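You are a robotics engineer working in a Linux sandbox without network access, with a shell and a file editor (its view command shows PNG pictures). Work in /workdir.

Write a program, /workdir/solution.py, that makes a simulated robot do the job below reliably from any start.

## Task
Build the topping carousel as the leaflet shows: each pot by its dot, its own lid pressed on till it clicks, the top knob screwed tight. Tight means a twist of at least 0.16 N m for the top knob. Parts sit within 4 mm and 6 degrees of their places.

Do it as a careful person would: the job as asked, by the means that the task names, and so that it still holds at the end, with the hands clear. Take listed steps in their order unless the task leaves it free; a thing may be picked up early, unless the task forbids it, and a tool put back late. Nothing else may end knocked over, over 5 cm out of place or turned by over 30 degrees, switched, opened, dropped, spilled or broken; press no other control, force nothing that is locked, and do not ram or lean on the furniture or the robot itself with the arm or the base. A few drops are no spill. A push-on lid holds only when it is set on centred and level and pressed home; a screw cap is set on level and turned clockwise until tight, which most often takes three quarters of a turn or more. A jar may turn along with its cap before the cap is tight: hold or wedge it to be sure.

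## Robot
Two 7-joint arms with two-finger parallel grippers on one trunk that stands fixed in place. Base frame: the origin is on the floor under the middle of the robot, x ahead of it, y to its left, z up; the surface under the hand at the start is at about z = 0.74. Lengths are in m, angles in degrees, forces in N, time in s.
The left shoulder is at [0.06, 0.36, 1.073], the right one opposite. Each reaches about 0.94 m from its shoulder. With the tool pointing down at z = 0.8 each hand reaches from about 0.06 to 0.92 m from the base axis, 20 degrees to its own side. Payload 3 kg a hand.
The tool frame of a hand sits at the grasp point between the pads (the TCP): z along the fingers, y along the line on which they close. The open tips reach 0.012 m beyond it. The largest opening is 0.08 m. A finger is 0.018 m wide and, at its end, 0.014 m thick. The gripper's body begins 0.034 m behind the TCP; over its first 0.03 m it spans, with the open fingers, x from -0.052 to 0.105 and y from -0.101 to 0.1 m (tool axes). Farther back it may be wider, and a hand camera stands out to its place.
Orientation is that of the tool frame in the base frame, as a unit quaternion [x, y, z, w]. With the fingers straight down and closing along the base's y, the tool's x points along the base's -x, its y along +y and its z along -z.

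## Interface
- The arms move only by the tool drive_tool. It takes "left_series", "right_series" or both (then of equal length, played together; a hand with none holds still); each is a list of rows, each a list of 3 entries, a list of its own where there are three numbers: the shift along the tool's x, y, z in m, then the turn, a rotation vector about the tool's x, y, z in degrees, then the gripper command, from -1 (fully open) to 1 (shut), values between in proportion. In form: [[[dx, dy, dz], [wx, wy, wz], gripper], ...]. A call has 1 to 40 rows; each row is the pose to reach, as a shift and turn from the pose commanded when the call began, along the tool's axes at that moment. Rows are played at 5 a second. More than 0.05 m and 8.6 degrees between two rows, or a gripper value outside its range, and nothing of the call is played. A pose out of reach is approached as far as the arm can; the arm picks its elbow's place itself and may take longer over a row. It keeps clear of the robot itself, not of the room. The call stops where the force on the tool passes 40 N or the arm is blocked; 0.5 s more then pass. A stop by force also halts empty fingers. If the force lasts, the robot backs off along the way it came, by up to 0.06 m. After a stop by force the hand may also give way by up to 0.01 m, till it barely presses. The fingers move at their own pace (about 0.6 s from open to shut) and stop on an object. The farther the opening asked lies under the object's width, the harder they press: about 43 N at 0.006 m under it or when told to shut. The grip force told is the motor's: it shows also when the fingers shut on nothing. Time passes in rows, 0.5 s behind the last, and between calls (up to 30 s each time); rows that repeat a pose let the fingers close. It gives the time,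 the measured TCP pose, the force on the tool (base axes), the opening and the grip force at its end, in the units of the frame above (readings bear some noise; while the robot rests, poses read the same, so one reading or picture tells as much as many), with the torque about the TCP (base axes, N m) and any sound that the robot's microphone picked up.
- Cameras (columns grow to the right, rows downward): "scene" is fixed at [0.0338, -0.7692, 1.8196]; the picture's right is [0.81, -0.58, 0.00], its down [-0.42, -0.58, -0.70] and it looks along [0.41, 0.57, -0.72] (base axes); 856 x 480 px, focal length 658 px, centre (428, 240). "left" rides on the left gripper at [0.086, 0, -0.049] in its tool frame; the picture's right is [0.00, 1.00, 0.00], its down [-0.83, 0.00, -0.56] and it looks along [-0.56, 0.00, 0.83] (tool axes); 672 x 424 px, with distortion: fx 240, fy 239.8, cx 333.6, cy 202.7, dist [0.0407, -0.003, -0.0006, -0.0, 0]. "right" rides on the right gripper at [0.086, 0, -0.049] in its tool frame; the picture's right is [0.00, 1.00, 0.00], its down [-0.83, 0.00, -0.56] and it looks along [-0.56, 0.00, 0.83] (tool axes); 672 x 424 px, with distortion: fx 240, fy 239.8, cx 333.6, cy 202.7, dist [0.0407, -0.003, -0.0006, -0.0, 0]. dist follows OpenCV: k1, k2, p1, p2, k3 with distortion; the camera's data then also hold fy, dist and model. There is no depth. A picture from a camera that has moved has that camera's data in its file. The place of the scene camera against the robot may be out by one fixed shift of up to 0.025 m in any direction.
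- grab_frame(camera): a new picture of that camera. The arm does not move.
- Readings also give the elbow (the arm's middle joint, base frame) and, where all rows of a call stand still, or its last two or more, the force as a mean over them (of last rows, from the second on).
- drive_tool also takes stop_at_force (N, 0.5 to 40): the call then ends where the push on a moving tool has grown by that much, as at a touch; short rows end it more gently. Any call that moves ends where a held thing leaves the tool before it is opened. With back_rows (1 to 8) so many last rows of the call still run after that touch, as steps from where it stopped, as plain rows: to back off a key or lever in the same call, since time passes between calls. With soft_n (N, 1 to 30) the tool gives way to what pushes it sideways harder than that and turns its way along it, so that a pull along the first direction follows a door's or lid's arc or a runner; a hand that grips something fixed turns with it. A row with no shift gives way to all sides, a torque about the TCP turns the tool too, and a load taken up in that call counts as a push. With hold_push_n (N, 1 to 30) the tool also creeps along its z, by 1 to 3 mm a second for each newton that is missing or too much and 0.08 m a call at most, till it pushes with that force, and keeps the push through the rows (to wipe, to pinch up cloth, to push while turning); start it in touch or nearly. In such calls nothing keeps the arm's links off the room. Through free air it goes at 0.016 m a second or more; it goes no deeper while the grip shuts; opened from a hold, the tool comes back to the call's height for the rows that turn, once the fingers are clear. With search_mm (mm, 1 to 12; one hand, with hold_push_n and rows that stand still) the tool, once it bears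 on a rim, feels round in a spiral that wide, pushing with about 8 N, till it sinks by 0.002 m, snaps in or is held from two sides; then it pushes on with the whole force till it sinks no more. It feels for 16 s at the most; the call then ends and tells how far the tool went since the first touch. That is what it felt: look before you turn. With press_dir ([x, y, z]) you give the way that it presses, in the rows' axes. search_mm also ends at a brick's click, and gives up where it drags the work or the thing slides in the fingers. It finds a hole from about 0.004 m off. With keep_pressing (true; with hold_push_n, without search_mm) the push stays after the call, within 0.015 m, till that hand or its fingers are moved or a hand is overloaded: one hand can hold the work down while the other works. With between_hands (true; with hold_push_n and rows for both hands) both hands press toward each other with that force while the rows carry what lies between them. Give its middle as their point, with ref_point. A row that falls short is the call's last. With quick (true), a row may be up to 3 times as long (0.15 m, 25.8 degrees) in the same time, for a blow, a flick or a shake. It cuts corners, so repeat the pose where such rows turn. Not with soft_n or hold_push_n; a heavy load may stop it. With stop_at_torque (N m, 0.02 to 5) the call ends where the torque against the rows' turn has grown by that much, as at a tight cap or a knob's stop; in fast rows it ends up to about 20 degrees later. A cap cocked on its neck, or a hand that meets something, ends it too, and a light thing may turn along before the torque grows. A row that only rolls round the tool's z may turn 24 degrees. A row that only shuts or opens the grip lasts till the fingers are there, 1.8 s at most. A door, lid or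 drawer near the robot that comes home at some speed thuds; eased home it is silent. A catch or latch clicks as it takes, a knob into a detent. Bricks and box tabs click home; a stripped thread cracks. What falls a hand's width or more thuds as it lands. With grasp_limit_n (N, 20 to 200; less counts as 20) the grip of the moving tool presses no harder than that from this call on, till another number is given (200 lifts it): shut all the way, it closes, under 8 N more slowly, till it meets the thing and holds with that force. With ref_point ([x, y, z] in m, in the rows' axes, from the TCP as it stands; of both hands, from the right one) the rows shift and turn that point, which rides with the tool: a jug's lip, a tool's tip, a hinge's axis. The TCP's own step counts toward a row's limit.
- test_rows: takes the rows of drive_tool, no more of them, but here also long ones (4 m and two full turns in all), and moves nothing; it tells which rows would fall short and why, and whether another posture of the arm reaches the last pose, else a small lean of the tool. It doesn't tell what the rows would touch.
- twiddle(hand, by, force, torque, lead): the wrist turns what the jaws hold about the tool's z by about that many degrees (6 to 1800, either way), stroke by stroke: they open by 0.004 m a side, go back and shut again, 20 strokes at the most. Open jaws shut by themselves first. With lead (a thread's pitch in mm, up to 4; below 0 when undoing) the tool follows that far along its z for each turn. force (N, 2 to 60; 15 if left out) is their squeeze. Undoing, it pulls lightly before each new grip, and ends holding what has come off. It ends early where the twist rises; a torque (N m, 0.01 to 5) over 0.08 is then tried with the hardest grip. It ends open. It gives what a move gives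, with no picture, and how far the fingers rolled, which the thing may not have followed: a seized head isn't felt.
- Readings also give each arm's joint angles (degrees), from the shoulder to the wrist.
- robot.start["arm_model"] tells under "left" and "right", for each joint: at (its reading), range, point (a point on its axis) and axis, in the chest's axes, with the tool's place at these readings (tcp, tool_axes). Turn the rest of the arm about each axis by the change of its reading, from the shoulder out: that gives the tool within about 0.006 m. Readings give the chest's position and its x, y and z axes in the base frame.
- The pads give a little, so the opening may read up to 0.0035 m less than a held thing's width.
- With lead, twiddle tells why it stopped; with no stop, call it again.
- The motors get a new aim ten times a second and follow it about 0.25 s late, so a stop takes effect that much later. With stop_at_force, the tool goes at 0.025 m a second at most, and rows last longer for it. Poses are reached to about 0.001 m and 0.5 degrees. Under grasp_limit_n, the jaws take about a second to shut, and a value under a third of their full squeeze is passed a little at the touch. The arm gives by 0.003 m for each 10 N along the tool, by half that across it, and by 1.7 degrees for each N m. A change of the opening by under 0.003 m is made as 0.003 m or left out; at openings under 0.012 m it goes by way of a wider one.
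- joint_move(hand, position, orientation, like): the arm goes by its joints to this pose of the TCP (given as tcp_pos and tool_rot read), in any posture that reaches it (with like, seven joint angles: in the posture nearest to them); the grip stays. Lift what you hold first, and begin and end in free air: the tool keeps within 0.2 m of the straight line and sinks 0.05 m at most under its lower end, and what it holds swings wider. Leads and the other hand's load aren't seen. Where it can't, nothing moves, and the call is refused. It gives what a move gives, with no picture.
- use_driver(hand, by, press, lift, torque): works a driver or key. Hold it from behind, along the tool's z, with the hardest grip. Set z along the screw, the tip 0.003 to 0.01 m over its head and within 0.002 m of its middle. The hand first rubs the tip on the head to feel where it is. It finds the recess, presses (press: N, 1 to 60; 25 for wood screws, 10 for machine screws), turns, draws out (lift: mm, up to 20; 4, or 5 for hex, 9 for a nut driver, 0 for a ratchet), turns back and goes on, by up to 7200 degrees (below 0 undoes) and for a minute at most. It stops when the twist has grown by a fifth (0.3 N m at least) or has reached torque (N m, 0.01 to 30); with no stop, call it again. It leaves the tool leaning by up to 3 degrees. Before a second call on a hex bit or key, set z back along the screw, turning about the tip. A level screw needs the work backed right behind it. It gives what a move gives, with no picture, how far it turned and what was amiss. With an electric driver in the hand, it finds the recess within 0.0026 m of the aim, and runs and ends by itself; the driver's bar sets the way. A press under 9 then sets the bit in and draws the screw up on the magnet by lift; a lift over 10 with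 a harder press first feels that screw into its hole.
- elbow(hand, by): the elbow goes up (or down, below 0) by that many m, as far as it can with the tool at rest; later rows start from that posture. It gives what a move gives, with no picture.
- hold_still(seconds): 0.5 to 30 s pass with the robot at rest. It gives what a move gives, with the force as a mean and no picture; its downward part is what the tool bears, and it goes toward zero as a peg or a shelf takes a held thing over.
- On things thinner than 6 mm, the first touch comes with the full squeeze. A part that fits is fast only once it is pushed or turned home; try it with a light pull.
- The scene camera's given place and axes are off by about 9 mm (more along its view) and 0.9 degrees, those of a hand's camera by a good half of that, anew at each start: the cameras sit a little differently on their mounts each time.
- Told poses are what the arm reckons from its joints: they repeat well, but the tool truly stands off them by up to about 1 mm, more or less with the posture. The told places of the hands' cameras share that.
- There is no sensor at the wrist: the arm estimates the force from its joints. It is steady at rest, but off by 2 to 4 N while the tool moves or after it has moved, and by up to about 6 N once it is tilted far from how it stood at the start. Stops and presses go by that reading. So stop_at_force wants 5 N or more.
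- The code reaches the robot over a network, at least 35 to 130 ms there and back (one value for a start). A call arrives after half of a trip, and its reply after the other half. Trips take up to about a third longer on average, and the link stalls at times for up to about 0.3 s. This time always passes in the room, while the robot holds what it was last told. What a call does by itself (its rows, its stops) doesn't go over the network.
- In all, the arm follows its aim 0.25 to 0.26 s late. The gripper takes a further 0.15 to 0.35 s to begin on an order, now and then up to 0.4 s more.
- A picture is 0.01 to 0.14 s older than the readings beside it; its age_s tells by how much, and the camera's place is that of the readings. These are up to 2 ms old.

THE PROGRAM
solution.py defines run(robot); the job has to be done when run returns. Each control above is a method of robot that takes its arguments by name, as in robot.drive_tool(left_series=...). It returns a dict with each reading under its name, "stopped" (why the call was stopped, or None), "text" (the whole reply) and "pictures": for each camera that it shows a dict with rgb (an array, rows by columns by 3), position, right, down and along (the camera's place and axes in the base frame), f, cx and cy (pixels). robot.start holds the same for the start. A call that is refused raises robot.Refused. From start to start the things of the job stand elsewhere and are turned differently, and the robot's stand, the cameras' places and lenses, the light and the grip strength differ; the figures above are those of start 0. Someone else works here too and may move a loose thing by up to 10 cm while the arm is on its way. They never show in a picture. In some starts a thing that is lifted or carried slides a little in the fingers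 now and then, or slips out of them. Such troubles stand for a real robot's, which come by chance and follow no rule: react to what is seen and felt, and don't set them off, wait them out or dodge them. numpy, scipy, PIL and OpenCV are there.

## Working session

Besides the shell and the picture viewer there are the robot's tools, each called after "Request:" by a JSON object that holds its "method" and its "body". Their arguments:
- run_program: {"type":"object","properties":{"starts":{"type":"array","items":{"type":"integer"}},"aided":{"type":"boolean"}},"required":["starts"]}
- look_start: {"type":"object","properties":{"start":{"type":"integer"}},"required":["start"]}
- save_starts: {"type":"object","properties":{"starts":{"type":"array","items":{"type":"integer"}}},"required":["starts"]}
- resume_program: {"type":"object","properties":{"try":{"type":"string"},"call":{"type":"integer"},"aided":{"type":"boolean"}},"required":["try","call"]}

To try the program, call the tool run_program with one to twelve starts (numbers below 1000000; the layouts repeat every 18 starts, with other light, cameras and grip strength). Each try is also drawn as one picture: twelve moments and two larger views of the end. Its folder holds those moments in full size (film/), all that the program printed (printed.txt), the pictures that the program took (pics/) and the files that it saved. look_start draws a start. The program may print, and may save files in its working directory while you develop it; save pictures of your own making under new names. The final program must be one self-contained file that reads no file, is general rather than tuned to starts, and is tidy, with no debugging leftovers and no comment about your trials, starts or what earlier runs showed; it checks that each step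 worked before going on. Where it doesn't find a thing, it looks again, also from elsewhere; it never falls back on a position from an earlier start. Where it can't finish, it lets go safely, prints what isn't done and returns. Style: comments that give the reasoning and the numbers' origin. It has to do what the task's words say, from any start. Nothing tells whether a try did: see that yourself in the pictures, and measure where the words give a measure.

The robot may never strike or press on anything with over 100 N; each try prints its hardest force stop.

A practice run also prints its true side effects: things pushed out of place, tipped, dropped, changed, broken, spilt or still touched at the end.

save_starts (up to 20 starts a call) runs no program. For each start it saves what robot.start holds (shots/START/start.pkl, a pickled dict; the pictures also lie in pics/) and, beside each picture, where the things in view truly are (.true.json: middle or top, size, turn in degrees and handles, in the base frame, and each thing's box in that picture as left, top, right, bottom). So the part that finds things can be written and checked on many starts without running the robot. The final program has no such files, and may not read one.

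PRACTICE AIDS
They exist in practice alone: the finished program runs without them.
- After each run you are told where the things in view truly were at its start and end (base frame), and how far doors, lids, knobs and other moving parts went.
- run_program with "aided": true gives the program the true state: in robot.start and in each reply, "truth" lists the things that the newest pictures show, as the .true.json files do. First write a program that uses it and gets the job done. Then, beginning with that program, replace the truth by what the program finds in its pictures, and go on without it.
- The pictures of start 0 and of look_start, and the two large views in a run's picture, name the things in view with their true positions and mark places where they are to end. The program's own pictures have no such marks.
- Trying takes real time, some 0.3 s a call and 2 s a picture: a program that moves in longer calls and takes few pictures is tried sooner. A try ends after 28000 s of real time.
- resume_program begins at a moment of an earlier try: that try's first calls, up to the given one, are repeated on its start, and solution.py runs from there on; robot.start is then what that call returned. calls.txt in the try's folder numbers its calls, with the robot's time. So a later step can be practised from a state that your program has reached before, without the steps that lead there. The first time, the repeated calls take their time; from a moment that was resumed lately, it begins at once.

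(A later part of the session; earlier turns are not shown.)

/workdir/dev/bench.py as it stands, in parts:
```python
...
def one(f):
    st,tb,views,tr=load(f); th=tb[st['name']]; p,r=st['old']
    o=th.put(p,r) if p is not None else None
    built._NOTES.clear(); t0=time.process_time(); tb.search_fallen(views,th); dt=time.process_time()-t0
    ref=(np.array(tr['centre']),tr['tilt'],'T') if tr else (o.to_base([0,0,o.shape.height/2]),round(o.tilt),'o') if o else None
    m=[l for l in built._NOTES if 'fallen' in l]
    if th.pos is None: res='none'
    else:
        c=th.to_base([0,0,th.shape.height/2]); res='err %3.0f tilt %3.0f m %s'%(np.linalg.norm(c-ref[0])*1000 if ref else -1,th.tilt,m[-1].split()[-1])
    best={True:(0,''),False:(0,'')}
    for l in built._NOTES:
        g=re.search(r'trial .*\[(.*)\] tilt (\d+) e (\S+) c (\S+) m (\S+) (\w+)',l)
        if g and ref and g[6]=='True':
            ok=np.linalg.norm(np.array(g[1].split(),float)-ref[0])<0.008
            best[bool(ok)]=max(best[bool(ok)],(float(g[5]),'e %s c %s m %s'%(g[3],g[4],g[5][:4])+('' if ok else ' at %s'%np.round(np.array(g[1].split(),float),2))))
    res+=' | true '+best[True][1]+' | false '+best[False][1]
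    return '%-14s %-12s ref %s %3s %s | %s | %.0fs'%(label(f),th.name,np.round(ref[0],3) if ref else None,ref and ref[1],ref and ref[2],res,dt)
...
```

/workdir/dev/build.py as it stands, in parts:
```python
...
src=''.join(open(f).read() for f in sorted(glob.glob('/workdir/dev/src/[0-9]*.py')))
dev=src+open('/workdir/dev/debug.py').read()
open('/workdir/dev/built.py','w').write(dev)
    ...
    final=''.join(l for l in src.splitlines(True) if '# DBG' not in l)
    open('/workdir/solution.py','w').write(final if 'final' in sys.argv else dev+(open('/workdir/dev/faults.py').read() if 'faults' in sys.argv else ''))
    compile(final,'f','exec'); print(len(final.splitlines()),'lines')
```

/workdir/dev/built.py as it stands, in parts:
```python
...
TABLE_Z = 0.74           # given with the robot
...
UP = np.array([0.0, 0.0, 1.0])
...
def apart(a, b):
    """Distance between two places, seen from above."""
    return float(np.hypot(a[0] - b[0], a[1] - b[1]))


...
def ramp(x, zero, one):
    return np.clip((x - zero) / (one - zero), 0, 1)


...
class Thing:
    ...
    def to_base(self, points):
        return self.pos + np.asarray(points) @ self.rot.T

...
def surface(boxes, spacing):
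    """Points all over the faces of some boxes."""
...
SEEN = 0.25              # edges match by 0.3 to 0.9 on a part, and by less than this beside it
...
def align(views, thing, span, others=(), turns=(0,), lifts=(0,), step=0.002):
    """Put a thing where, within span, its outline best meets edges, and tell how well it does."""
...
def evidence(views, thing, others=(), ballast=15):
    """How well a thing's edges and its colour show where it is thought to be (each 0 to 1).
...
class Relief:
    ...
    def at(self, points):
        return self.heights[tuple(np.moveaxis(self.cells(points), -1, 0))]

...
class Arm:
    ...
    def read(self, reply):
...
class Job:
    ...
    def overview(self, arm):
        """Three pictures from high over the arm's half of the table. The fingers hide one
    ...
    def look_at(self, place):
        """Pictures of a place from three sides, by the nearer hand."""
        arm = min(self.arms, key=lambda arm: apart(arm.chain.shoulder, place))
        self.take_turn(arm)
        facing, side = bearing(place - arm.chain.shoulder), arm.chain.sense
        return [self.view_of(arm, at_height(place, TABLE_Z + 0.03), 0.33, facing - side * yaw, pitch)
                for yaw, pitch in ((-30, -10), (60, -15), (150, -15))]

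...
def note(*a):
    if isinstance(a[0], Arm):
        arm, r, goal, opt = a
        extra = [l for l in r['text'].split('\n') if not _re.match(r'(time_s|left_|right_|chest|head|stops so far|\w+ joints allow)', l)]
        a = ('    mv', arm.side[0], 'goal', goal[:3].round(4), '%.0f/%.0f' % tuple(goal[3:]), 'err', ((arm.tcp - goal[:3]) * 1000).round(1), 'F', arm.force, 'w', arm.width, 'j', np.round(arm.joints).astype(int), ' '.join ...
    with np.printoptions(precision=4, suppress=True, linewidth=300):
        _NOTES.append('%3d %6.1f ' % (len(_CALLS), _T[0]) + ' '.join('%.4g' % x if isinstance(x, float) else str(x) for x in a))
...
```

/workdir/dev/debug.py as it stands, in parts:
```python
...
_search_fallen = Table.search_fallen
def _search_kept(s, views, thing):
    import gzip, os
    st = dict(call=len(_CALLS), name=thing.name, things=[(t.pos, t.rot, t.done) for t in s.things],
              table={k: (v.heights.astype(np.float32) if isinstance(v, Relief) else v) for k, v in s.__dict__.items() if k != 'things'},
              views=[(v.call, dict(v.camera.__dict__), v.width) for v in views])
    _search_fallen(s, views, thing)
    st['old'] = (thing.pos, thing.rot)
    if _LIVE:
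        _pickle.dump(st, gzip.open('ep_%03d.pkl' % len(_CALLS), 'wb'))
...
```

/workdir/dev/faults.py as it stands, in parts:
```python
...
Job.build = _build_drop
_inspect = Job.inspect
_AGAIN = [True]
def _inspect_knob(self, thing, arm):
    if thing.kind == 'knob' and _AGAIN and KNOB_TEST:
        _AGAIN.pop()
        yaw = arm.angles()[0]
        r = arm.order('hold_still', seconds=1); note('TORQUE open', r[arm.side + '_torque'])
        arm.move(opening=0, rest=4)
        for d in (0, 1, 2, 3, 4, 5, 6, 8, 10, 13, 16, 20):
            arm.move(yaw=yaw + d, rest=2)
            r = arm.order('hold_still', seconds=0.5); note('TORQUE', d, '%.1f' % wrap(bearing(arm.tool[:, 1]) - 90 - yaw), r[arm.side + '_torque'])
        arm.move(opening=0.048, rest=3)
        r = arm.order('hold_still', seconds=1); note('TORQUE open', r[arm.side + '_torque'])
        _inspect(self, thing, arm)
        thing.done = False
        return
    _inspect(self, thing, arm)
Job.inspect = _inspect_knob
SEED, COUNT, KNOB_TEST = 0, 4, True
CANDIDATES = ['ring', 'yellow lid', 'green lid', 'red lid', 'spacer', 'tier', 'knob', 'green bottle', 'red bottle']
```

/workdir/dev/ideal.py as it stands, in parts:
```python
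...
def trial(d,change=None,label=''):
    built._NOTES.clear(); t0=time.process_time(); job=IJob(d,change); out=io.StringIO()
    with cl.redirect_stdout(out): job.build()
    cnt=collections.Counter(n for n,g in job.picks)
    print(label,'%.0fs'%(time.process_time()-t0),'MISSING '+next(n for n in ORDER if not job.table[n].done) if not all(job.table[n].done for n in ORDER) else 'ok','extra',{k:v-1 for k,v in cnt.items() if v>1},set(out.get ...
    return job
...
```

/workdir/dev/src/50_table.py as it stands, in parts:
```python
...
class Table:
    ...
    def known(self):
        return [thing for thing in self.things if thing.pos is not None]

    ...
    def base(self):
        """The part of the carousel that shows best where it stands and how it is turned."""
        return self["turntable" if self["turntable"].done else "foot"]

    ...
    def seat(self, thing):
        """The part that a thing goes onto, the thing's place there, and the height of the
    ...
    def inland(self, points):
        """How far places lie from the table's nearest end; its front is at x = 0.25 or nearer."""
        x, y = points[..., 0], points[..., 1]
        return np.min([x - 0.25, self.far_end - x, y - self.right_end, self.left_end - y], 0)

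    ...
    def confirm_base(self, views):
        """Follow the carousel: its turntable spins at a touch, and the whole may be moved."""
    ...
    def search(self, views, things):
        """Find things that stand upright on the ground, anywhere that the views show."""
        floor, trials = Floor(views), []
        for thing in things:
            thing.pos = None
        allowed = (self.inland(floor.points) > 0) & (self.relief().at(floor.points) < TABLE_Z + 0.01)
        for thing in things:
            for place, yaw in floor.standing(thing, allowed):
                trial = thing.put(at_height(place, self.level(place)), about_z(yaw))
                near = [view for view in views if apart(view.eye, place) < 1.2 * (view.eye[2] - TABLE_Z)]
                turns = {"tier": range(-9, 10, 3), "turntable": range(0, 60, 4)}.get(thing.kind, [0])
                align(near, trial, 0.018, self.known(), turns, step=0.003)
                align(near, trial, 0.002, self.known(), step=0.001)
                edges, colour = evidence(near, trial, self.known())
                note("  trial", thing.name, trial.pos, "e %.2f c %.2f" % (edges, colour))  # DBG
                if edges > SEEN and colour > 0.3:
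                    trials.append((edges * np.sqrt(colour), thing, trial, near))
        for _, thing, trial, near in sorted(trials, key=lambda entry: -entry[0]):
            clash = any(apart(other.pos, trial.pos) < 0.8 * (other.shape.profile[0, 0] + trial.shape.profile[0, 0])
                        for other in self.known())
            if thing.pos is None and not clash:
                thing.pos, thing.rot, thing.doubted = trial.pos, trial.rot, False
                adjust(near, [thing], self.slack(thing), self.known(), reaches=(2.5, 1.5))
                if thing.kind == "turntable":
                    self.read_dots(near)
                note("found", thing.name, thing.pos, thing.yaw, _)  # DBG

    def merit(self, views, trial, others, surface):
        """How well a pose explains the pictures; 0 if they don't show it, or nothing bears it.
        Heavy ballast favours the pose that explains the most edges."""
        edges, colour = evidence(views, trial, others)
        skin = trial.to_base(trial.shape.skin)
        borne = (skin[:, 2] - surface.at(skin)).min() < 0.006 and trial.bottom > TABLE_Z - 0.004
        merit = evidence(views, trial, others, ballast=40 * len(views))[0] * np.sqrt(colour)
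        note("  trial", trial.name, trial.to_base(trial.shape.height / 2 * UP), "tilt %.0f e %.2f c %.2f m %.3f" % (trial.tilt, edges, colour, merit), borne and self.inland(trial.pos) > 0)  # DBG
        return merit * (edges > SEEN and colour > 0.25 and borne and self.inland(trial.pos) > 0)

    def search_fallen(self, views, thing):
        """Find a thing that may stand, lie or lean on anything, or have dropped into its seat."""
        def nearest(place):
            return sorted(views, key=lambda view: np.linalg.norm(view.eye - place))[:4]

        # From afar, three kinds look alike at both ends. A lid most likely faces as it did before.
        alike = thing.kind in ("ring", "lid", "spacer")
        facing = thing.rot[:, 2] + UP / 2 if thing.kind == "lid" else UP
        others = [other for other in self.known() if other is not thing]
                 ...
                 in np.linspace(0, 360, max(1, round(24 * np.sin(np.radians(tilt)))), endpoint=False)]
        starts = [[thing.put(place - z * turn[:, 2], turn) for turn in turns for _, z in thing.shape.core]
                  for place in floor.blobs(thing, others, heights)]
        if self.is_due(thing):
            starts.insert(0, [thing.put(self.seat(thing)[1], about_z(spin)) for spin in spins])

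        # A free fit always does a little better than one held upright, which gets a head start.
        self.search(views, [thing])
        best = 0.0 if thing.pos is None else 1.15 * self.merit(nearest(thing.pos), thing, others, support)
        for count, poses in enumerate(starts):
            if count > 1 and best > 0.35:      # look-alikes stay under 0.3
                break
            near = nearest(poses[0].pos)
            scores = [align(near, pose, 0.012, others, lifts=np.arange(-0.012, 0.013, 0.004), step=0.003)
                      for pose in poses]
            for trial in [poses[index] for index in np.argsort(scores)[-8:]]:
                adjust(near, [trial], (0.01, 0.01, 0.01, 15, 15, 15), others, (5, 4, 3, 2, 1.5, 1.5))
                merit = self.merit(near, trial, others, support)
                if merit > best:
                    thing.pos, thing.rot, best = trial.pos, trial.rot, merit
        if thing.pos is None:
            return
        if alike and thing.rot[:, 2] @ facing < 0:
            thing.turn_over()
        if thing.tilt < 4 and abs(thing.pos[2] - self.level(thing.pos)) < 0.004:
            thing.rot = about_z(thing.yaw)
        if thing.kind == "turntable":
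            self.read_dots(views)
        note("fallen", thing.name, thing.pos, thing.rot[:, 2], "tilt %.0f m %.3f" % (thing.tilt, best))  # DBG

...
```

View /workdir/dev/m.png

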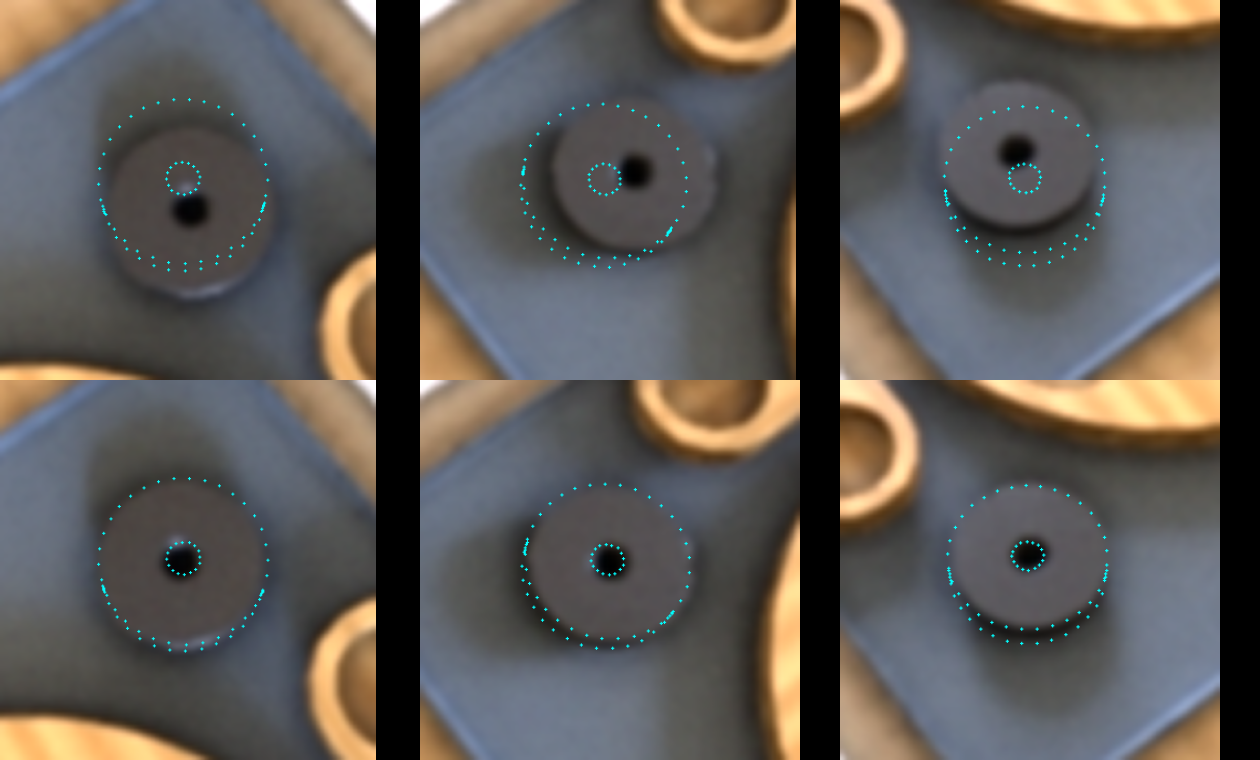

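```bash
cd /workdir/dev; cat s4.py; cat > /tmp/e.py <<'EOF'
import sys; sys.path.insert(0,'/workdir/dev'); from sub import sub
sub(5,'''                align(near, trial, 0.018, self.known(), turns, step=0.003)
''','''                # Shadows draw the colour's peak away from a black part.
                align(near, trial, 0.039 if thing.colour == "black" else 0.018, self.known(), turns, step=0.003)
''')
s=open('/workdir/dev/src/50_table.py').read()
a=s.index('    def merit('); b=s.index('    def search_fallen(')
new='''    def merit(self, views, trial, others, surface):
        """By how much a pose explains the pictures better than chance would; 0 if nothing bears it.
        Heavy ballast favours the pose that explains the most edges."""
        edges, colour = evidence(views, trial, others)
        skin = trial.to_base(trial.shape.skin)
        borne = (skin[:, 2] - surface.at(skin)).min() < 0.006 and trial.bottom > TABLE_Z - 0.004
        merit = (edges - SEEN) * evidence(views, trial, others, ballast=40 * len(views))[0]
        note("  trial", trial.name, trial.to_base(trial.shape.height / 2 * UP), "tilt %.0f e %.2f c %.2f m %.3f" % (trial.tilt, edges, colour, merit * ramp(colour, 0.1, 0.4)), borne and self.inland(trial.pos) > 0)  # DBG
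        return merit * ramp(colour, 0.1, 0.4) * (edges > SEEN and borne and self.inland(trial.pos) > 0)

'''
open('/workdir/dev/src/50_table.py','w').write(s[:a]+new+s[b:])
sub(5,"best > 0.35:      # look-alikes stay under 0.3","best > 0.12:      # look-alikes stay under 0.1")
sub(5,"else 1.15 * self.merit","else 1.3 * self.merit")
EOF
python3 /tmp/e.py; sed -i 's/g\[5\]\[:4\]/g[5]/; s/m (\\S+) (\\w+)/m (\\S+) (\\w+)/' bench.py; OMP_NUM_THREADS=1 OPENBLAS_NUM_THREADS=1 timeout 570 python3 bench.py | sed 's/ref //; s/  */ /g' | cut -d' ' -f1-3,7- 
```

```text
"""Replay the surveys and compare with the truth."""
from s1 import *
for r in sys.argv[1:]:
    d='/workdir/runs/'+r
    try: job,views=survey(d)
    except Exception as e: print(r,'FAILED',repr(e)); continue
    n=int(r.split('start')[1]); tr={}
    for c in [Replay(d).start]+[c[2] for c in Replay(d).calls[:38]]:
        tr.update({ {'top knob':'knob'}.get(k,k):v for k,v in truth(c.get('truth') or []).items()})
    err={t.name:np.linalg.norm(t.pos-tr[t.name])*1000 for t in job.table.known() if t.name in tr}
    lev=[t.name for t in job.table.known() if t.name in tr and abs(job.table.level(t.pos)-tr[t.name][2])>0.002]
    sc=sorted((float(l.split()[-1]),' '.join(l.split()[3:5])) for l in built._NOTES if ' found ' in l)[:2]
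    print(r,'missing',[t.name for t in job.table.things if t.pos is None],'n',len(err),'worst',err and max((round(float(v),1),k) for k,v in err.items()),'level',lev,sc)
    print('     ',*[l[11:].replace('array','') for l in built._NOTES if ' trays ' in l or ' leaflet ' in l],flush=True)
024_s10_168 yellow lid 0 o | err 0 tilt 0 m 0.411 | true e 0.83 c 0.89 m 0.317 | false e 0.42 c 0.84 m 0.044 at [0.57 0.23 0.81] | 3s
024_s10_315 tier [0.805 T | err 1 tilt 0 m 0.537 | true e 0.85 c 0.96 m 0.413 | false | 11s
024_s10_417 knob [0.647 o | err 0 tilt 1 m 0.058 | true e 0.52 c 0.91 m 0.058 | false e 0.37 c 0.86 m 0.020 at [0.57 0.25 0.82] | 26s
024_s10_449 knob [0.644 o | err 0 tilt 0 m 0.145 | true e 0.61 c 0.79 m 0.145 | false e 0.43 c 0.84 m 0.045 at [0.64 0.28 0.91] | 7s
024_s10_473 knob [0.646 o | err 0 tilt 0 m 0.057 | true e 0.51 c 0.91 m 0.057 | false e 0.40 c 0.88 m 0.027 at [0.57 0.25 0.82] | 32s
024_s10_514 green bottle 0 T | err 1 tilt 0 m 0.252 | true e 0.65 c 0.83 m 0.194 | false e 0.21 c 0.00 m -0.000 at [0.65 0.23 0.92] | 9s
024_s10_544 red bottle 90 T | err 1 tilt 91 m 0.164 | true e 0.61 c 0.84 m 0.164 | false e 0.19 c 0.00 m -0.000 at [0.64 0.34 0.91] | 12s
024_s10_562 red bottle 90 T | err 1 tilt 91 m 0.213 | true e 0.67 c 0.87 m 0.213 | false e 0.41 c 0.83 m 0.051 at [0.41 0.31 0.77] | 10s
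024_s10_584 red bottle 0 T | err 1 tilt 0 m 0.265 | true e 0.67 c 0.78 m 0.204 | false e 0.29 c 0.00 m 0.000 at [0.64 0.34 0.92] | 10s
024_s11_261 red lid 0.751] 180 T | err 1 tilt 0 m 0.435 | true e 0.85 c 0.96 m 0.334 | false e 0.49 c 0.01 m 0.000 at [0.66 0.09 0.8 ] | 2s
024_s12_049 ring [0.766 0 T | err 1 tilt 0 m 0.226 | true e 0.64 c 0.72 m 0.174 | false e 0.30 c 0.82 m 0.010 at [0.78 0.62 0.75] | 2s
024_s12_062 ring [0.766 0 T | err 1 tilt 0 m 0.210 | true e 0.62 c 0.72 m 0.161 | false e 0.30 c 0.83 m 0.010 at [0.78 0.62 0.75] | 2s
024_s12_075 ring [0.766 0 T | err 1 tilt 0 m 0.217 | true e 0.63 c 0.72 m 0.167 | false e 0.03 c 0.00 m -0.000 at [0.58 0.18 0.76] | 2s
024_s12_212 yellow lid 0.751] 0 o | err 0 tilt 0 m 0.496 | true e 0.90 c 0.96 m 0.382 | false e 0.28 c 0.77 m 0.002 at [0.5 0.14 0.82] | 2s
024_s12_230 yellow lid 0 o | err 0 tilt 0 m 0.333 | true e 0.80 c 0.91 m 0.256 | false e 0.41 c 0.00 m 0.000 at [0.51 0.14 0.8 ] | 2s
024_s12_351 spacer [0.575 T | err 0 tilt 0 m 0.365 | true e 0.78 c 0.74 m 0.281 | false e 0.05 c 0.00 m -0.000 at [0.59 0.18 0.85] | 4s
024_s12_383 tier [0.772 T | err 1 tilt 0 m 0.631 | true e 0.91 c 0.96 m 0.485 | false e 0.19 c 0.00 m -0.000 at [0.6 0.18 0.88] | 10s
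024_s12_416 knob [0.668 o | err 0 tilt 0 m 0.271 | true e 0.76 c 0.89 m 0.224 | false | 4s
024_s12_484 knob [0.585 o | err 0 tilt 2 m 0.045 | true e 0.52 c 0.88 m 0.045 | false e 0.39 c 0.80 m 0.022 at [0.52 0.13 0.82] | 22s
024_s14_164 yellow lid 0 o | err 0 tilt 0 m 0.421 | true e 0.84 c 0.83 m 0.324 | false e 0.50 c 0.38 m 0.072 at [0.54 0.19 0.81] | 2s
024_s14_281 red lid 0.747] 0 T | err 2 tilt 0 m 0.388 | true e 0.82 c 0.80 m 0.301 | false e 0.36 c 0.77 m 0.020 at [0.61 0.14 0.81] | 2s
024_s14_314 spacer [0.583 T | err 1 tilt 89 m 0.088 | true e 0.52 c 0.42 m 0.088 | false e 0.45 c 0.41 m 0.048 at [0.58 0.24 0.79] | 19s
024_s15_055 ring [0.682 0 T | err 1 tilt 3 m 0.111 | true e 0.66 c 0.29 m 0.111 | false e 0.36 c 0.32 m 0.017 at [0.84 0.01 0.77] | 8s
024_s15_070 ring [0.682 0 T | err 225 tilt 6 m 0.081 | true | false e 0.51 c 0.79 m 0.081 at [ 0.68 -0.01 0.75] | 8s
024_s15_088 ring [0.682 0 T | err 269 tilt 14 m 0.041 | true | false e 0.45 c 0.49 m 0.041 at [ 0.82 -0.02 0.76] | 8s
024_s15_107 ring [0.682 0 T | none | true | false e -0.11 c 0.20 m 0.007 at [0.67 0.18 0.76] | 6s
024_s15_116 ring [0.682 0 T | none | true | false | 7s
024_s15_129 ring [0.682 0 T | err 447 tilt 83 m 0.012 | true | false e 0.32 c 0.33 m 0.012 at [0.26 0.07 0.77] | 7s
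024_s15_213 orange pot 0.765] 0 T | err 2 tilt 0 m 0.482 | true e 0.84 c 0.86 m 0.377 | false e 0.28 c 0.18 m 0.001 at [0.68 0.25 0.78] | 6s
024_s15_288 yellow lid 0.751] 0 o | err 0 tilt 0 m 0.498 | true e 0.90 c 0.92 m 0.384 | false e 0.45 c 0.00 m 0.000 at [0.59 0.13 0.81] | 2s
024_s15_319 purple lid 0.751] 0 o | err 0 tilt 0 m 0.320 | true e 0.77 c 0.96 m 0.257 | false e 0.33 c 0.70 m 0.007 at [0.59 0.23 0.82] | 2s
024_s15_423 red lid 0.755] 7 T | err 3 tilt 0 m 0.403 | true e 0.83 c 0.87 m 0.315 | false e 0.48 c 0.82 m 0.066 at [0.65 0.08 0.81] | 2s
024_s15_474 tier [0.807 T | err 1 tilt 0 m 0.628 | true e 0.90 c 0.96 m 0.483 | false e 0.31 c 0.02 m 0.000 at [0.65 0.17 0.89] | 11s
024_s15_560 knob [0.568 o | err 97 tilt 147 m 0.055 | true e 0.36 c 0.96 m 0.023 | false e 0.48 c 0.55 m 0.055 at [0.58 0.24 0.8 ] | 27s
024_s15_572 knob [0.667 o | err 0 tilt 1 m 0.128 | true e 0.59 c 0.86 m 0.128 | false e 0.32 c 0.93 m 0.013 at [0.59 0.14 0.83] | 5s
024_s15_608 green bottle 3 T | err 1 tilt 2 m 0.169 | true e 0.63 c 0.86 m 0.169 | false e 0.44 c 0.86 m 0.054 at [0.66 0.12 0.88] | 11s
024_s15_626 red bottle 90 T | err 1 tilt 92 m 0.155 | true e 0.60 c 0.80 m 0.155 | false e 0.37 c 0.70 m 0.035 at [0.85 0.24 0.77] | 12s
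024_s9_165 yellow lid 0.751] 0 o | err 0 tilt 0 m 0.488 | true e 0.89 c 0.96 m 0.375 | false e 0.51 c 0.00 m 0.000 at [0.54 0.21 0.8 ] | 3s
024_s9_232 green lid 0.751] 0 T | err 1 tilt 0 m 0.310 | true e 0.75 c 0.93 m 0.238 | false e 0.29 c 0.81 m 0.006 at [0.69 0.3 0.82] | 3s
024_s9_372 tier [0.669 T | none | true | false | 57s
027_s19_161 yellow lid 0.751] 179 o | err 0 tilt 0 m 0.448 | true e 0.88 c 0.96 m 0.347 | false e 0.35 c 0.71 m 0.015 at [0.61 0.25 0.82] | 2s
027_s19_181 yellow lid 0.768] 95 o | err 1 tilt 91 m 0.148 | true e 0.60 c 0.72 m 0.148 | false e 0.33 c 0.35 m 0.008 at [0.6 0.26 0.81] | 3s
027_s19_199 yellow lid 0.747] 179 o | err 4 tilt 0 m 0.316 | true e 0.75 c 0.90 m 0.243 | false e 0.32 c 0.40 m 0.009 at [0.6 0.26 0.81] | 2s
027_s19_219 yellow lid 0.768] 91 o | err 0 tilt 89 m 0.143 | true e 0.60 c 0.83 m 0.143 | false e 0.31 c 0.93 m 0.012 at [ 0.42 -0.14 0.77] | 2s
028_s24_405 tier [0.668 T | err 2 tilt 1 m 0.165 | true e 0.62 c 0.93 m 0.165 | false e 0.46 c 0.93 m 0.069 at [0.66 0.28 0.89] | 10s
028_s26_177 purple lid 0.75 ] 0 o | err 0 tilt 0 m 0.286 | true e 0.72 c 0.94 m 0.223 | false e 0.40 c 0.00 m 0.000 at [0.6 0.34 0.81] | 2s
028_s26_193 purple lid 0.75 ] 0 o | err 0 tilt 0 m 0.278 | true e 0.71 c 0.95 m 0.214 | false e 0.43 c 0.25 m 0.012 at [0.6 0.34 0.81] | 2s
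028_s26_209 purple lid 0.75 ] 0 o | err 0 tilt 0 m 0.277 | true e 0.71 c 0.95 m 0.213 | false e 0.35 c 0.25 m 0.007 at [0.6 0.34 0.81] | 3s
028_s26_322 white pot 0 T | err 4 tilt 2 m 0.170 | true e 0.62 c 0.47 m 0.170 | false e 0.38 c 0.29 m 0.021 at [0.91 0.31 0.77] | 7s
029_s29_315 knob [0.661 o | err 0 tilt 1 m 0.142 | true e 0.61 c 0.76 m 0.142 | false | 5s
029_s30_049 ring [0.696 0 T | err 1 tilt 0 m 0.234 | true e 0.65 c 0.66 m 0.180 | false e 0.20 c 0.00 m -0.000 at [0.57 0.19 0.76] | 2s
029_s30_227 green lid 0.751] 0 T | err 1 tilt 0 m 0.369 | true e 0.80 c 0.96 m 0.284 | false e 0.37 c 0.83 m 0.028 at [0.66 0.21 0.81] | 2s
029_s32_135 white pot 0 T | err 2 tilt 0 m 0.307 | true e 0.69 c 0.90 m 0.236 | false e 0.45 c 0.00 m 0.000 at [0.69 0.2 0.78] | 6s
029_s34_048 ring [0.744 0 T | err 2 tilt 0 m 0.189 | true e 0.60 c 0.66 m 0.146 | false e 0.27 c 0.44 m 0.003 at [0.81 0.57 0.77] | 2s
```

```bash
cd /workdir/dev; cat > /tmp/e.py <<'EOF'
import sys; sys.path.insert(0,'/workdir/dev'); from sub import sub
s=open('/workdir/dev/src/50_table.py').read()
a=s.index('    def merit('); b=s.index('        def nearest(place):')
new='''    def merit(self, views, trial, others, surface, least):
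        """By how much a pose explains the pictures better than chance would; 0 if its edges match
        by less than least, or nothing bears it. Heavy ballast favours the pose that shows the most."""
        edges, colour = evidence(views, trial, others)
        skin = trial.to_base(trial.shape.skin)
        borne = (skin[:, 2] - surface.at(skin)).min() < 0.006 and trial.bottom > TABLE_Z - 0.004
        merit = (edges - SEEN) * evidence(views, trial, others, ballast=40 * len(views))[0]
        note("  trial", trial.name, trial.to_base(trial.shape.height / 2 * UP), "tilt %.0f e %.2f c %.2f m %.3f" % (trial.tilt, edges, colour, merit * ramp(colour, 0.1, 0.4)), borne and self.inland(trial.pos) > 0)  # DBG
        return merit * ramp(colour, 0.1, 0.4) * (edges > least and borne and self.inland(trial.pos) > 0)

    def search_fallen(self, views, thing, least=SEEN):
        """Find a thing that may stand, lie or lean on anything, or have dropped into its seat."""
'''
open('/workdir/dev/src/50_table.py','w').write(s[:a]+new+s[b:])
sub(5,'''        best = 0.0 if thing.pos is None else 1.3 * self.merit(nearest(thing.pos), thing, others, support)
''','''        best = 0.0 if thing.pos is None else 1.3 * self.merit(nearest(thing.pos), thing, others, support, least)
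''')
sub(5,'''self.merit(near, trial, others, support)''','''self.merit(near, trial, others, support, least)''')
sub(5,'''        if thing.pos is None:
            return
        if alike''','''        if best <= 0:
            thing.pos = None
            return
        if alike''')
sub(6,'''        thing.done = False
        for _ in range(2):
            if thing.pos is None:
                table.search_fallen([view for arm in self.arms for view in self.overview(arm)], thing)
            if thing.pos is None:
                break
            views = self.look_at(thing.pos)
            if apart(thing.pos, table.base().pos) < 0.2 and thing.kind != "turntable":
                table.confirm_base(views)
            table.search_fallen(views, thing)
''','''        thing.done, place = False, (table.base() if thing.pos is None else thing).pos
        # Look-alikes match by up to 0.45, so a weaker match counts only if the table has no better.
        for least in (0.45, 0.3):
            if thing.pos is None:
                table.search_fallen([view for arm in self.arms for view in self.overview(arm)], thing)
            place = place if thing.pos is None else thing.pos
            views = self.look_at(place)
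            if apart(place, table.base().pos) < 0.2 and thing.kind != "turntable":
                table.confirm_base(views)
            table.search_fallen(views, thing, least)
''')
d=open('/workdir/dev/debug.py').read().replace("def _search_kept(s, views, thing):","def _search_kept(s, views, thing, *a):").replace("_search_fallen(s, views, thing)\n","_search_fallen(s, views, thing, *a)\n")
open('/workdir/dev/debug.py','w').write(d)
f=open('/workdir/dev/faults.py').read()
f=f[:f.index('_inspect = Job.inspect')]+'''SEED, COUNT = 1, 4
CANDIDATES = ['yellow pot', 'orange pot', 'white pot', 'red pot', 'purple lid', 'white lid', 'spacer', 'knob', 'green bottle', 'red bottle']
'''
open('/workdir/dev/faults.py','w').write(f)
EOF
python3 /tmp/e.py; python3 build.py faults; OMP_NUM_THREADS=1 OPENBLAS_NUM_THREADS=1 timeout 570 python3 bench.py 34/ep 10_54 | cut -c1-150; timeout 400 python3 s4.py 029_start29 029_start30 029_start31 029_start32 029_start33 029_start34 | grep -v "^  " | cut -c1-200; python3 build.py faults
```

```text
1863 lines
024_s10_544    red bottle   ref [0.404 0.325 0.758]  90 T | err   1 tilt  91 m 0.164 | true e 0.61 c 0.84 m 0.164 | false e 0.19 c 0.00 m -0.000 at [0
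029_s34_048    ring         ref [0.744 0.615 0.75 ]   0 T | err   2 tilt   0 m 0.189 | true e 0.60 c 0.66 m 0.146 | false e 0.27 c 0.44 m 0.003 at [0.
029_start29 missing [] n 16 worst (2.4, 'red bottle') level [] [(0.4351, 'turntable [0.6116'), (0.5144, 'green bottle')]
029_start30 missing [] n 16 worst (1.6, 'foot') level [] [(0.4028, 'turntable [0.6093'), (0.5478, 'green bottle')]
029_start31 missing [] n 17 worst (2.7, 'green lid') level [] [(0.5791, 'foot [0.6624'), (0.5963, 'knob [0.8143')]
029_start32 missing [] n 16 worst (2.5, 'red bottle') level [] [(0.3405, 'turntable [0.6077'), (0.4883, 'foot [0.6032')]
029_start33 missing [] n 16 worst (2.0, 'green bottle') level [] [(0.48, 'red bottle'), (0.5299, 'green bottle')]
029_start34 missing [] n 16 worst (55.5, 'ring') level [] [(0.3963, 'foot [0.5936'), (0.4117, 'turntable [0.6082')]
1863 lines
```

Request:
{"method": "run_program", "body": {"starts": [35,36,37,38], "aided": true}}

```text
start 35: the program ran to its end; ended at 334 s after 132 calls; force stops 7, the hardest at 81 N; side effects: none; picture: runs/030_start35/film.png
truly, at the start (base frame, m): marble foot middle [0.67, 0.288, 0.829], turned -76.0 degrees; bearing ring middle [0.816, 0.698, 0.75], turned -90.0 degrees; turntable middle [0.656, 0.558, 0.764], turned -90.0 degrees; salsa pot middle [0.653, 0.006, 0.765], turned -90.0 degrees; sour cream pot middle [0.735, 0.088, 0.765], turned -90.0 degrees; guacamole pot middle [0.571, 0.088, 0.765], turned -90.0 degrees; cheese dip pot middle [0.735, 0.006, 0.765], turned -90.0 degrees; pickled onion pot middle [0.653, 0.088, 0.765], turned -90.0 degrees; sweet corn pot middle [0.571, 0.006, 0.765], turned -90.0 degrees; spacer column middle [0.485, 0.477, 0.77], turned 123.0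 degrees; bottle tier middle [0.823, 0.54, 0.759], turned -90.0 degrees; red sauce bottle middle [0.876, 0.171, 0.785], turned 123.0 degrees; green sauce bottle middle [0.604, -0.29, 0.785], turned 55.0 degrees; red lid middle [0.456, -0.224, 0.747], turned -27.0 degrees; white lid middle [0.653, -0.076, 0.751], turned -90.0 degrees; green lid middle [0.896, -0.204, 0.747], turned 71.0 degrees
truly, at the end (base frame, m): marble foot middle [0.67, 0.288, 0.829], turned -76.0 degrees; bearing ring middle [0.67, 0.287, 0.77], turned 64.0 degrees; turntable middle [0.656, 0.558, 0.764], turned -90.0 degrees; salsa pot middle [0.653, 0.006, 0.765], turned -90.0 degrees; sour cream pot middle [0.735, 0.088, 0.765], turned -90.0 degrees; guacamole pot middle [0.571, 0.088, 0.765], turned -90.0 degrees; cheese dip pot middle [0.735, 0.006, 0.765], turned -90.0 degrees; pickled onion pot middle [0.653, 0.088, 0.765], turned -90.0 degrees; sweet corn pot middle [0.571, 0.006, 0.765], turned -90.0 degrees; spacer column middle [0.485, 0.477, 0.77], turned 123.0 degrees; bottle tier middle [0.823, 0.54, 0.759], turned -90.0 degrees; red sauce bottle middle [0.876, 0.171, 0.785], turned 123.0 degrees; green sauce bottle middle [0.604, -0.29, 0.785], turned 55.0 degrees; red lid middle [0.456, -0.224, 0.747], turned -27.0 degrees; white lid middle [0.653, -0.076, 0.751], turned -90.0 degrees; green lid middle [0.896, -0.204, 0.747], turned 71.0 degrees
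drops ['purple lid', 'green bottle', 'white pot', 'yellow pot']
ring: it slipped out of the fingers
ring: stopped in row 9 (left hand): the force on the tool passed its limit at 46 N (the readings are from after the stop); the commanded pose is now the measured one
ring: stopped in row 8 (left hand): the force on the tool passed its limit at 40 N (the readings are from after the stop); the commanded pose is now the measured one
ring: stopped in row 8 (left hand): the force on the tool passed its limit at 40 N (the readings are from after the stop); the commanded pose is now the measured one
ring: stopped in row 19 (left hand): the force on the tool passed its limit at 81 N (the readings are from after the stop); the commanded pose is now the measured one
ring: stopped in row 9 (left hand): the force on the tool passed its limit at 40 N (the readings are from after the stop); the commanded pose is now the measured one
ring: stopped in row 19 (left hand): the force on the tool passed its limit at 40 N (the readings are from after the stop); the commanded pose is now the measured one
ring: the hand met something on the way down
ring: the hand met something on the way down
ring: the hand met something on the way down
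ring: stopped in row 18 (left hand): the force on the tool passed its limit at 40 N (the readings are from after the stop); the commanded pose is now the measured one
Not done: ring, turntable, yellow pot, purple pot, orange pot, green pot, white pot, red pot, yellow lid, purple lid, orange lid, green lid, white lid, red lid, spacer, tier, knob, green bottle, red bottle

start 36: the program ran to its end; ended at 1741 s after 789 calls; force stops 0; side effects: none; picture: runs/030_start36/film.png
truly, at the start (base frame, m): marble foot middle [0.622, 0.129, 0.829], turned 70.0 degrees; bearing ring middle [0.766, 0.548, 0.75], turned -90.0 degrees; turntable middle [0.606, 0.408, 0.764], turned -90.0 degrees; salsa pot middle [0.603, -0.144, 0.765], turned -90.0 degrees; sour cream pot middle [0.747, -0.064, 0.765], turned 23.0 degrees; guacamole pot middle [0.521, -0.062, 0.765], turned -90.0 degrees; cheese dip pot middle [0.685, -0.144, 0.765], turned -90.0 degrees; pickled onion pot middle [0.602, -0.049, 0.765], turned 31.0 degrees; sweet corn pot middle [0.521, -0.144, 0.765], turned -90.0 degrees; spacer column middle [0.406, 0.632, 0.77], turned -39.0 degrees; bottle tier middle [0.773, 0.39, 0.759], turned -90.0 degrees; red sauce bottle middle [0.833, 0.039, 0.785], turned -138.0 degrees; green sauce bottle middle [0.934, -0.163, 0.785], turned -77.0 degrees; red lid middle [0.589, -0.446, 0.747], turned -128.0 degrees; white lid middle [0.603, -0.226, 0.751], turned -90.0 degrees; green lid middle [0.738, -0.401, 0.747], turned -67.0 degrees
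truly, at the end (base frame, m): marble foot middle [0.622, 0.129, 0.829], turned 70.0 degrees; turntable middle [0.622, 0.129, 0.796], turned -55.0 degrees; salsa pot middle [0.673, 0.057, 0.802], turned -28.0 degrees; sour cream pot middle [0.71, 0.136, 0.802], turned 135.0 degrees; guacamole pot middle [0.66, 0.207, 0.802], turned 114.0 degrees; cheese dip pot middle [0.573, 0.2, 0.802], turned -94.0 degrees; pickled onion pot middle [0.536, 0.122, 0.802], turned -55.0 degrees; sweet corn pot middle [0.585, 0.05, 0.802], turned -24.0 degrees; spacer column middle [0.406, 0.632, 0.77], turned -39.0 degrees; bottle tier middle [0.773, 0.39, 0.759], turned -90.0 degrees; red sauce bottle middle [0.833, 0.039, 0.785], turned -138.0 degrees; green sauce bottle middle [0.934, -0.163, 0.785], turned -77.0 degrees; red lid middle [0.589, -0.446, 0.747], turned -128.0 degrees; white lid middle [0.603, -0.226, 0.751], turned -90.0 degrees; green lid middle [0.738, -0.401, 0.747], turned -67.0 degrees; orange lid middle [0.521, -0.226, 0.751], turned -90.0 degrees
drops ['red pot', 'red bottle', 'yellow pot', 'purple lid']
ring: it slipped out of the fingers
yellow pot: it slipped out of the fingers
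purple pot: something has been moved
purple pot: it slipped out of the fingers
green pot: it did not go into its seat
green pot: something has been moved
green pot: it slipped out of the fingers
red pot: it slipped out of the fingers
yellow lid: it slipped out of the fingers
yellow lid: it did not click
yellow lid: it did not click
yellow lid: it slipped out of the fingers
yellow lid: it did not click
yellow lid: it did not click
yellow lid: it did not go into its seat
yellow lid: it did not go into its seat
yellow lid: it did not click
yellow lid: it did not click
yellow lid: it did not click
yellow lid: it did not click
Not done: yellow lid, purple lid, orange lid, green lid, white lid, red lid, spacer, tier, knob, green bottle, red bottle

start 37: the program ran to its end; ended at 1526 s after 532 calls; force stops 0; side effects: none; picture: runs/030_start37/film.png
truly, at the start (base frame, m): marble foot middle [0.68, 0.301, 0.829], turned -93.0 degrees; bearing ring middle [0.658, 0.8, 0.746], turned 101.0 degrees; turntable middle [0.656, 0.558, 0.764], turned -90.0 degrees; salsa pot middle [0.653, 0.006, 0.765], turned -90.0 degrees; sour cream pot middle [0.735, 0.088, 0.765], turned -90.0 degrees; guacamole pot middle [0.571, 0.088, 0.765], turned -90.0 degrees; cheese dip pot middle [0.735, 0.006, 0.765], turned -90.0 degrees; pickled onion pot middle [0.642, 0.089, 0.765], turned -168.0 degrees; sweet corn pot middle [0.571, 0.006, 0.765], turned -90.0 degrees; spacer column middle [0.842, 0.797, 0.77], turned 137.0 degrees; bottle tier middle [0.823, 0.54, 0.759], turned -90.0 degrees; red sauce bottle middle [0.805, 0.065, 0.789], turned 134.0 degrees; green sauce bottle middle [0.619, -0.255, 0.785], turned 40.0 degrees; red lid middle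 [0.571, -0.158, 0.751], turned -90.0 degrees; white lid middle [0.653, -0.076, 0.751], turned -90.0 degrees; green lid middle [0.794, -0.251, 0.747], turned 154.0 degrees
truly, at the end (base frame, m): marble foot middle [0.68, 0.301, 0.829], turned -93.0 degrees; turntable middle [0.68, 0.301, 0.796], turned -91.0 degrees; salsa pot middle [0.678, 0.215, 0.802], turned -149.0 degrees; sour cream pot middle [0.755, 0.257, 0.802], turned -25.0 degrees; guacamole pot middle [0.755, 0.343, 0.802], turned -90.0 degrees; cheese dip pot middle [0.681, 0.388, 0.802], turned 143.0 degrees; pickled onion pot middle [0.606, 0.346, 0.802], turned -168.0 degrees; sweet corn pot middle [0.603, 0.261, 0.802], turned -92.0 degrees; spacer column middle [0.68, 0.301, 0.846], turned -133.0 degrees; bottle tier middle [0.68, 0.301, 0.89], turned -91.0 degrees; red sauce bottle middle [0.681, 0.354, 0.925], turned 134.0 degrees; green sauce bottle middle [0.679, 0.246, 0.925], turned 98.0 degrees; red lid middle [0.678, 0.215, 0.82], turned -89.0 degrees; white lid middle [0.755, 0.257, 0.82], turned -5.0 degrees; green lid middle [0.755, 0.343, 0.82], turned -157.0 degrees; orange lid middle [0.681, 0.388, 0.82], turned -148.0 degrees
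drops ['knob', 'red pot', 'white lid', 'white pot']
white pot: it slipped out of the fingers
red pot: it slipped out of the fingers
red pot: something has been moved
red pot: something has been moved
red pot: something has been moved
red pot: it does not lie in the fingers as it should
red pot: something has been moved
green lid: something has been moved
white lid: it slipped out of the fingers
knob: it slipped out of the fingers
The carousel is built.

start 38: the program ran to its end; ended at 1307 s after 482 calls; force stops 0; side effects: none; picture: runs/030_start38/film.png
truly, at the start (base frame, m): marble foot middle [0.647, 0.12, 0.829], turned -76.0 degrees; bearing ring middle [0.766, 0.662, 0.746], turned 144.0 degrees; turntable middle [0.606, 0.408, 0.764], turned -90.0 degrees; salsa pot middle [0.603, -0.144, 0.765], turned -90.0 degrees; sour cream pot middle [0.685, -0.062, 0.765], turned -90.0 degrees; guacamole pot middle [0.349, -0.011, 0.761], turned 93.0 degrees; cheese dip pot middle [0.685, -0.144, 0.765], turned -90.0 degrees; pickled onion pot middle [0.603, -0.062, 0.765], turned -90.0 degrees; sweet corn pot middle [0.521, -0.144, 0.765], turned -90.0 degrees; spacer column middle [0.33, 0.249, 0.77], turned 54.0 degrees; bottle tier middle [0.773, 0.39, 0.759], turned -90.0 degrees; red sauce bottle middle [0.855, 0.055, 0.785], turned 113.0 degrees; green sauce bottle middle [0.901, -0.032, 0.785], turned -45.0 degrees; red lid middle [0.446, -0.426, 0.747], turned -71.0 degrees; white lid middle [0.603, -0.226, 0.751], turned -90.0 degrees; green lid middle [0.743, -0.314, 0.751], turned -120.0 degrees
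truly, at the end (base frame, m): marble foot middle [0.647, 0.12, 0.829], turned -76.0 degrees; turntable middle [0.647, 0.12, 0.796], turned -93.0 degrees; sour cream pot middle [0.72, 0.074, 0.802], turned -93.0 degrees; guacamole pot middle [0.724, 0.161, 0.802], turned 93.0 degrees; sweet corn pot middle [0.571, 0.081, 0.802], turned -103.0 degrees; bottle tier middle [0.647, 0.121, 0.89], turned -90.0 degrees; red sauce bottle middle [0.647, 0.174, 0.925], turned 104.0 degrees; green sauce bottle middle [0.647, 0.066, 0.925], turned 5.0 degrees; red lid middle [0.643, 0.034, 0.82], turned -71.0 degrees; white lid middle [0.72, 0.074, 0.82], turned -49.0 degrees; green lid middle [0.724, 0.161, 0.82], turned -37.0 degrees; orange lid middle [0.651, 0.206, 0.82], turned -38.0 degrees; purple lid middle [0.575, 0.166, 0.82], turned 5.0 degrees; yellow lid middle [0.571, 0.081, 0.82], turned -111.0 degrees; top knob middle [0.647, 0.12, 0.921], turned 27.0 degrees
drops ['knob', 'purple lid', 'yellow pot', 'white lid']
yellow pot: dropped
purple lid: it slipped out of the fingers
purple lid: it lies the other way round
purple lid: it lies the other way round
white lid: it slipped out of the fingers
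knob: it slipped out of the fingers
The carousel is built.
```

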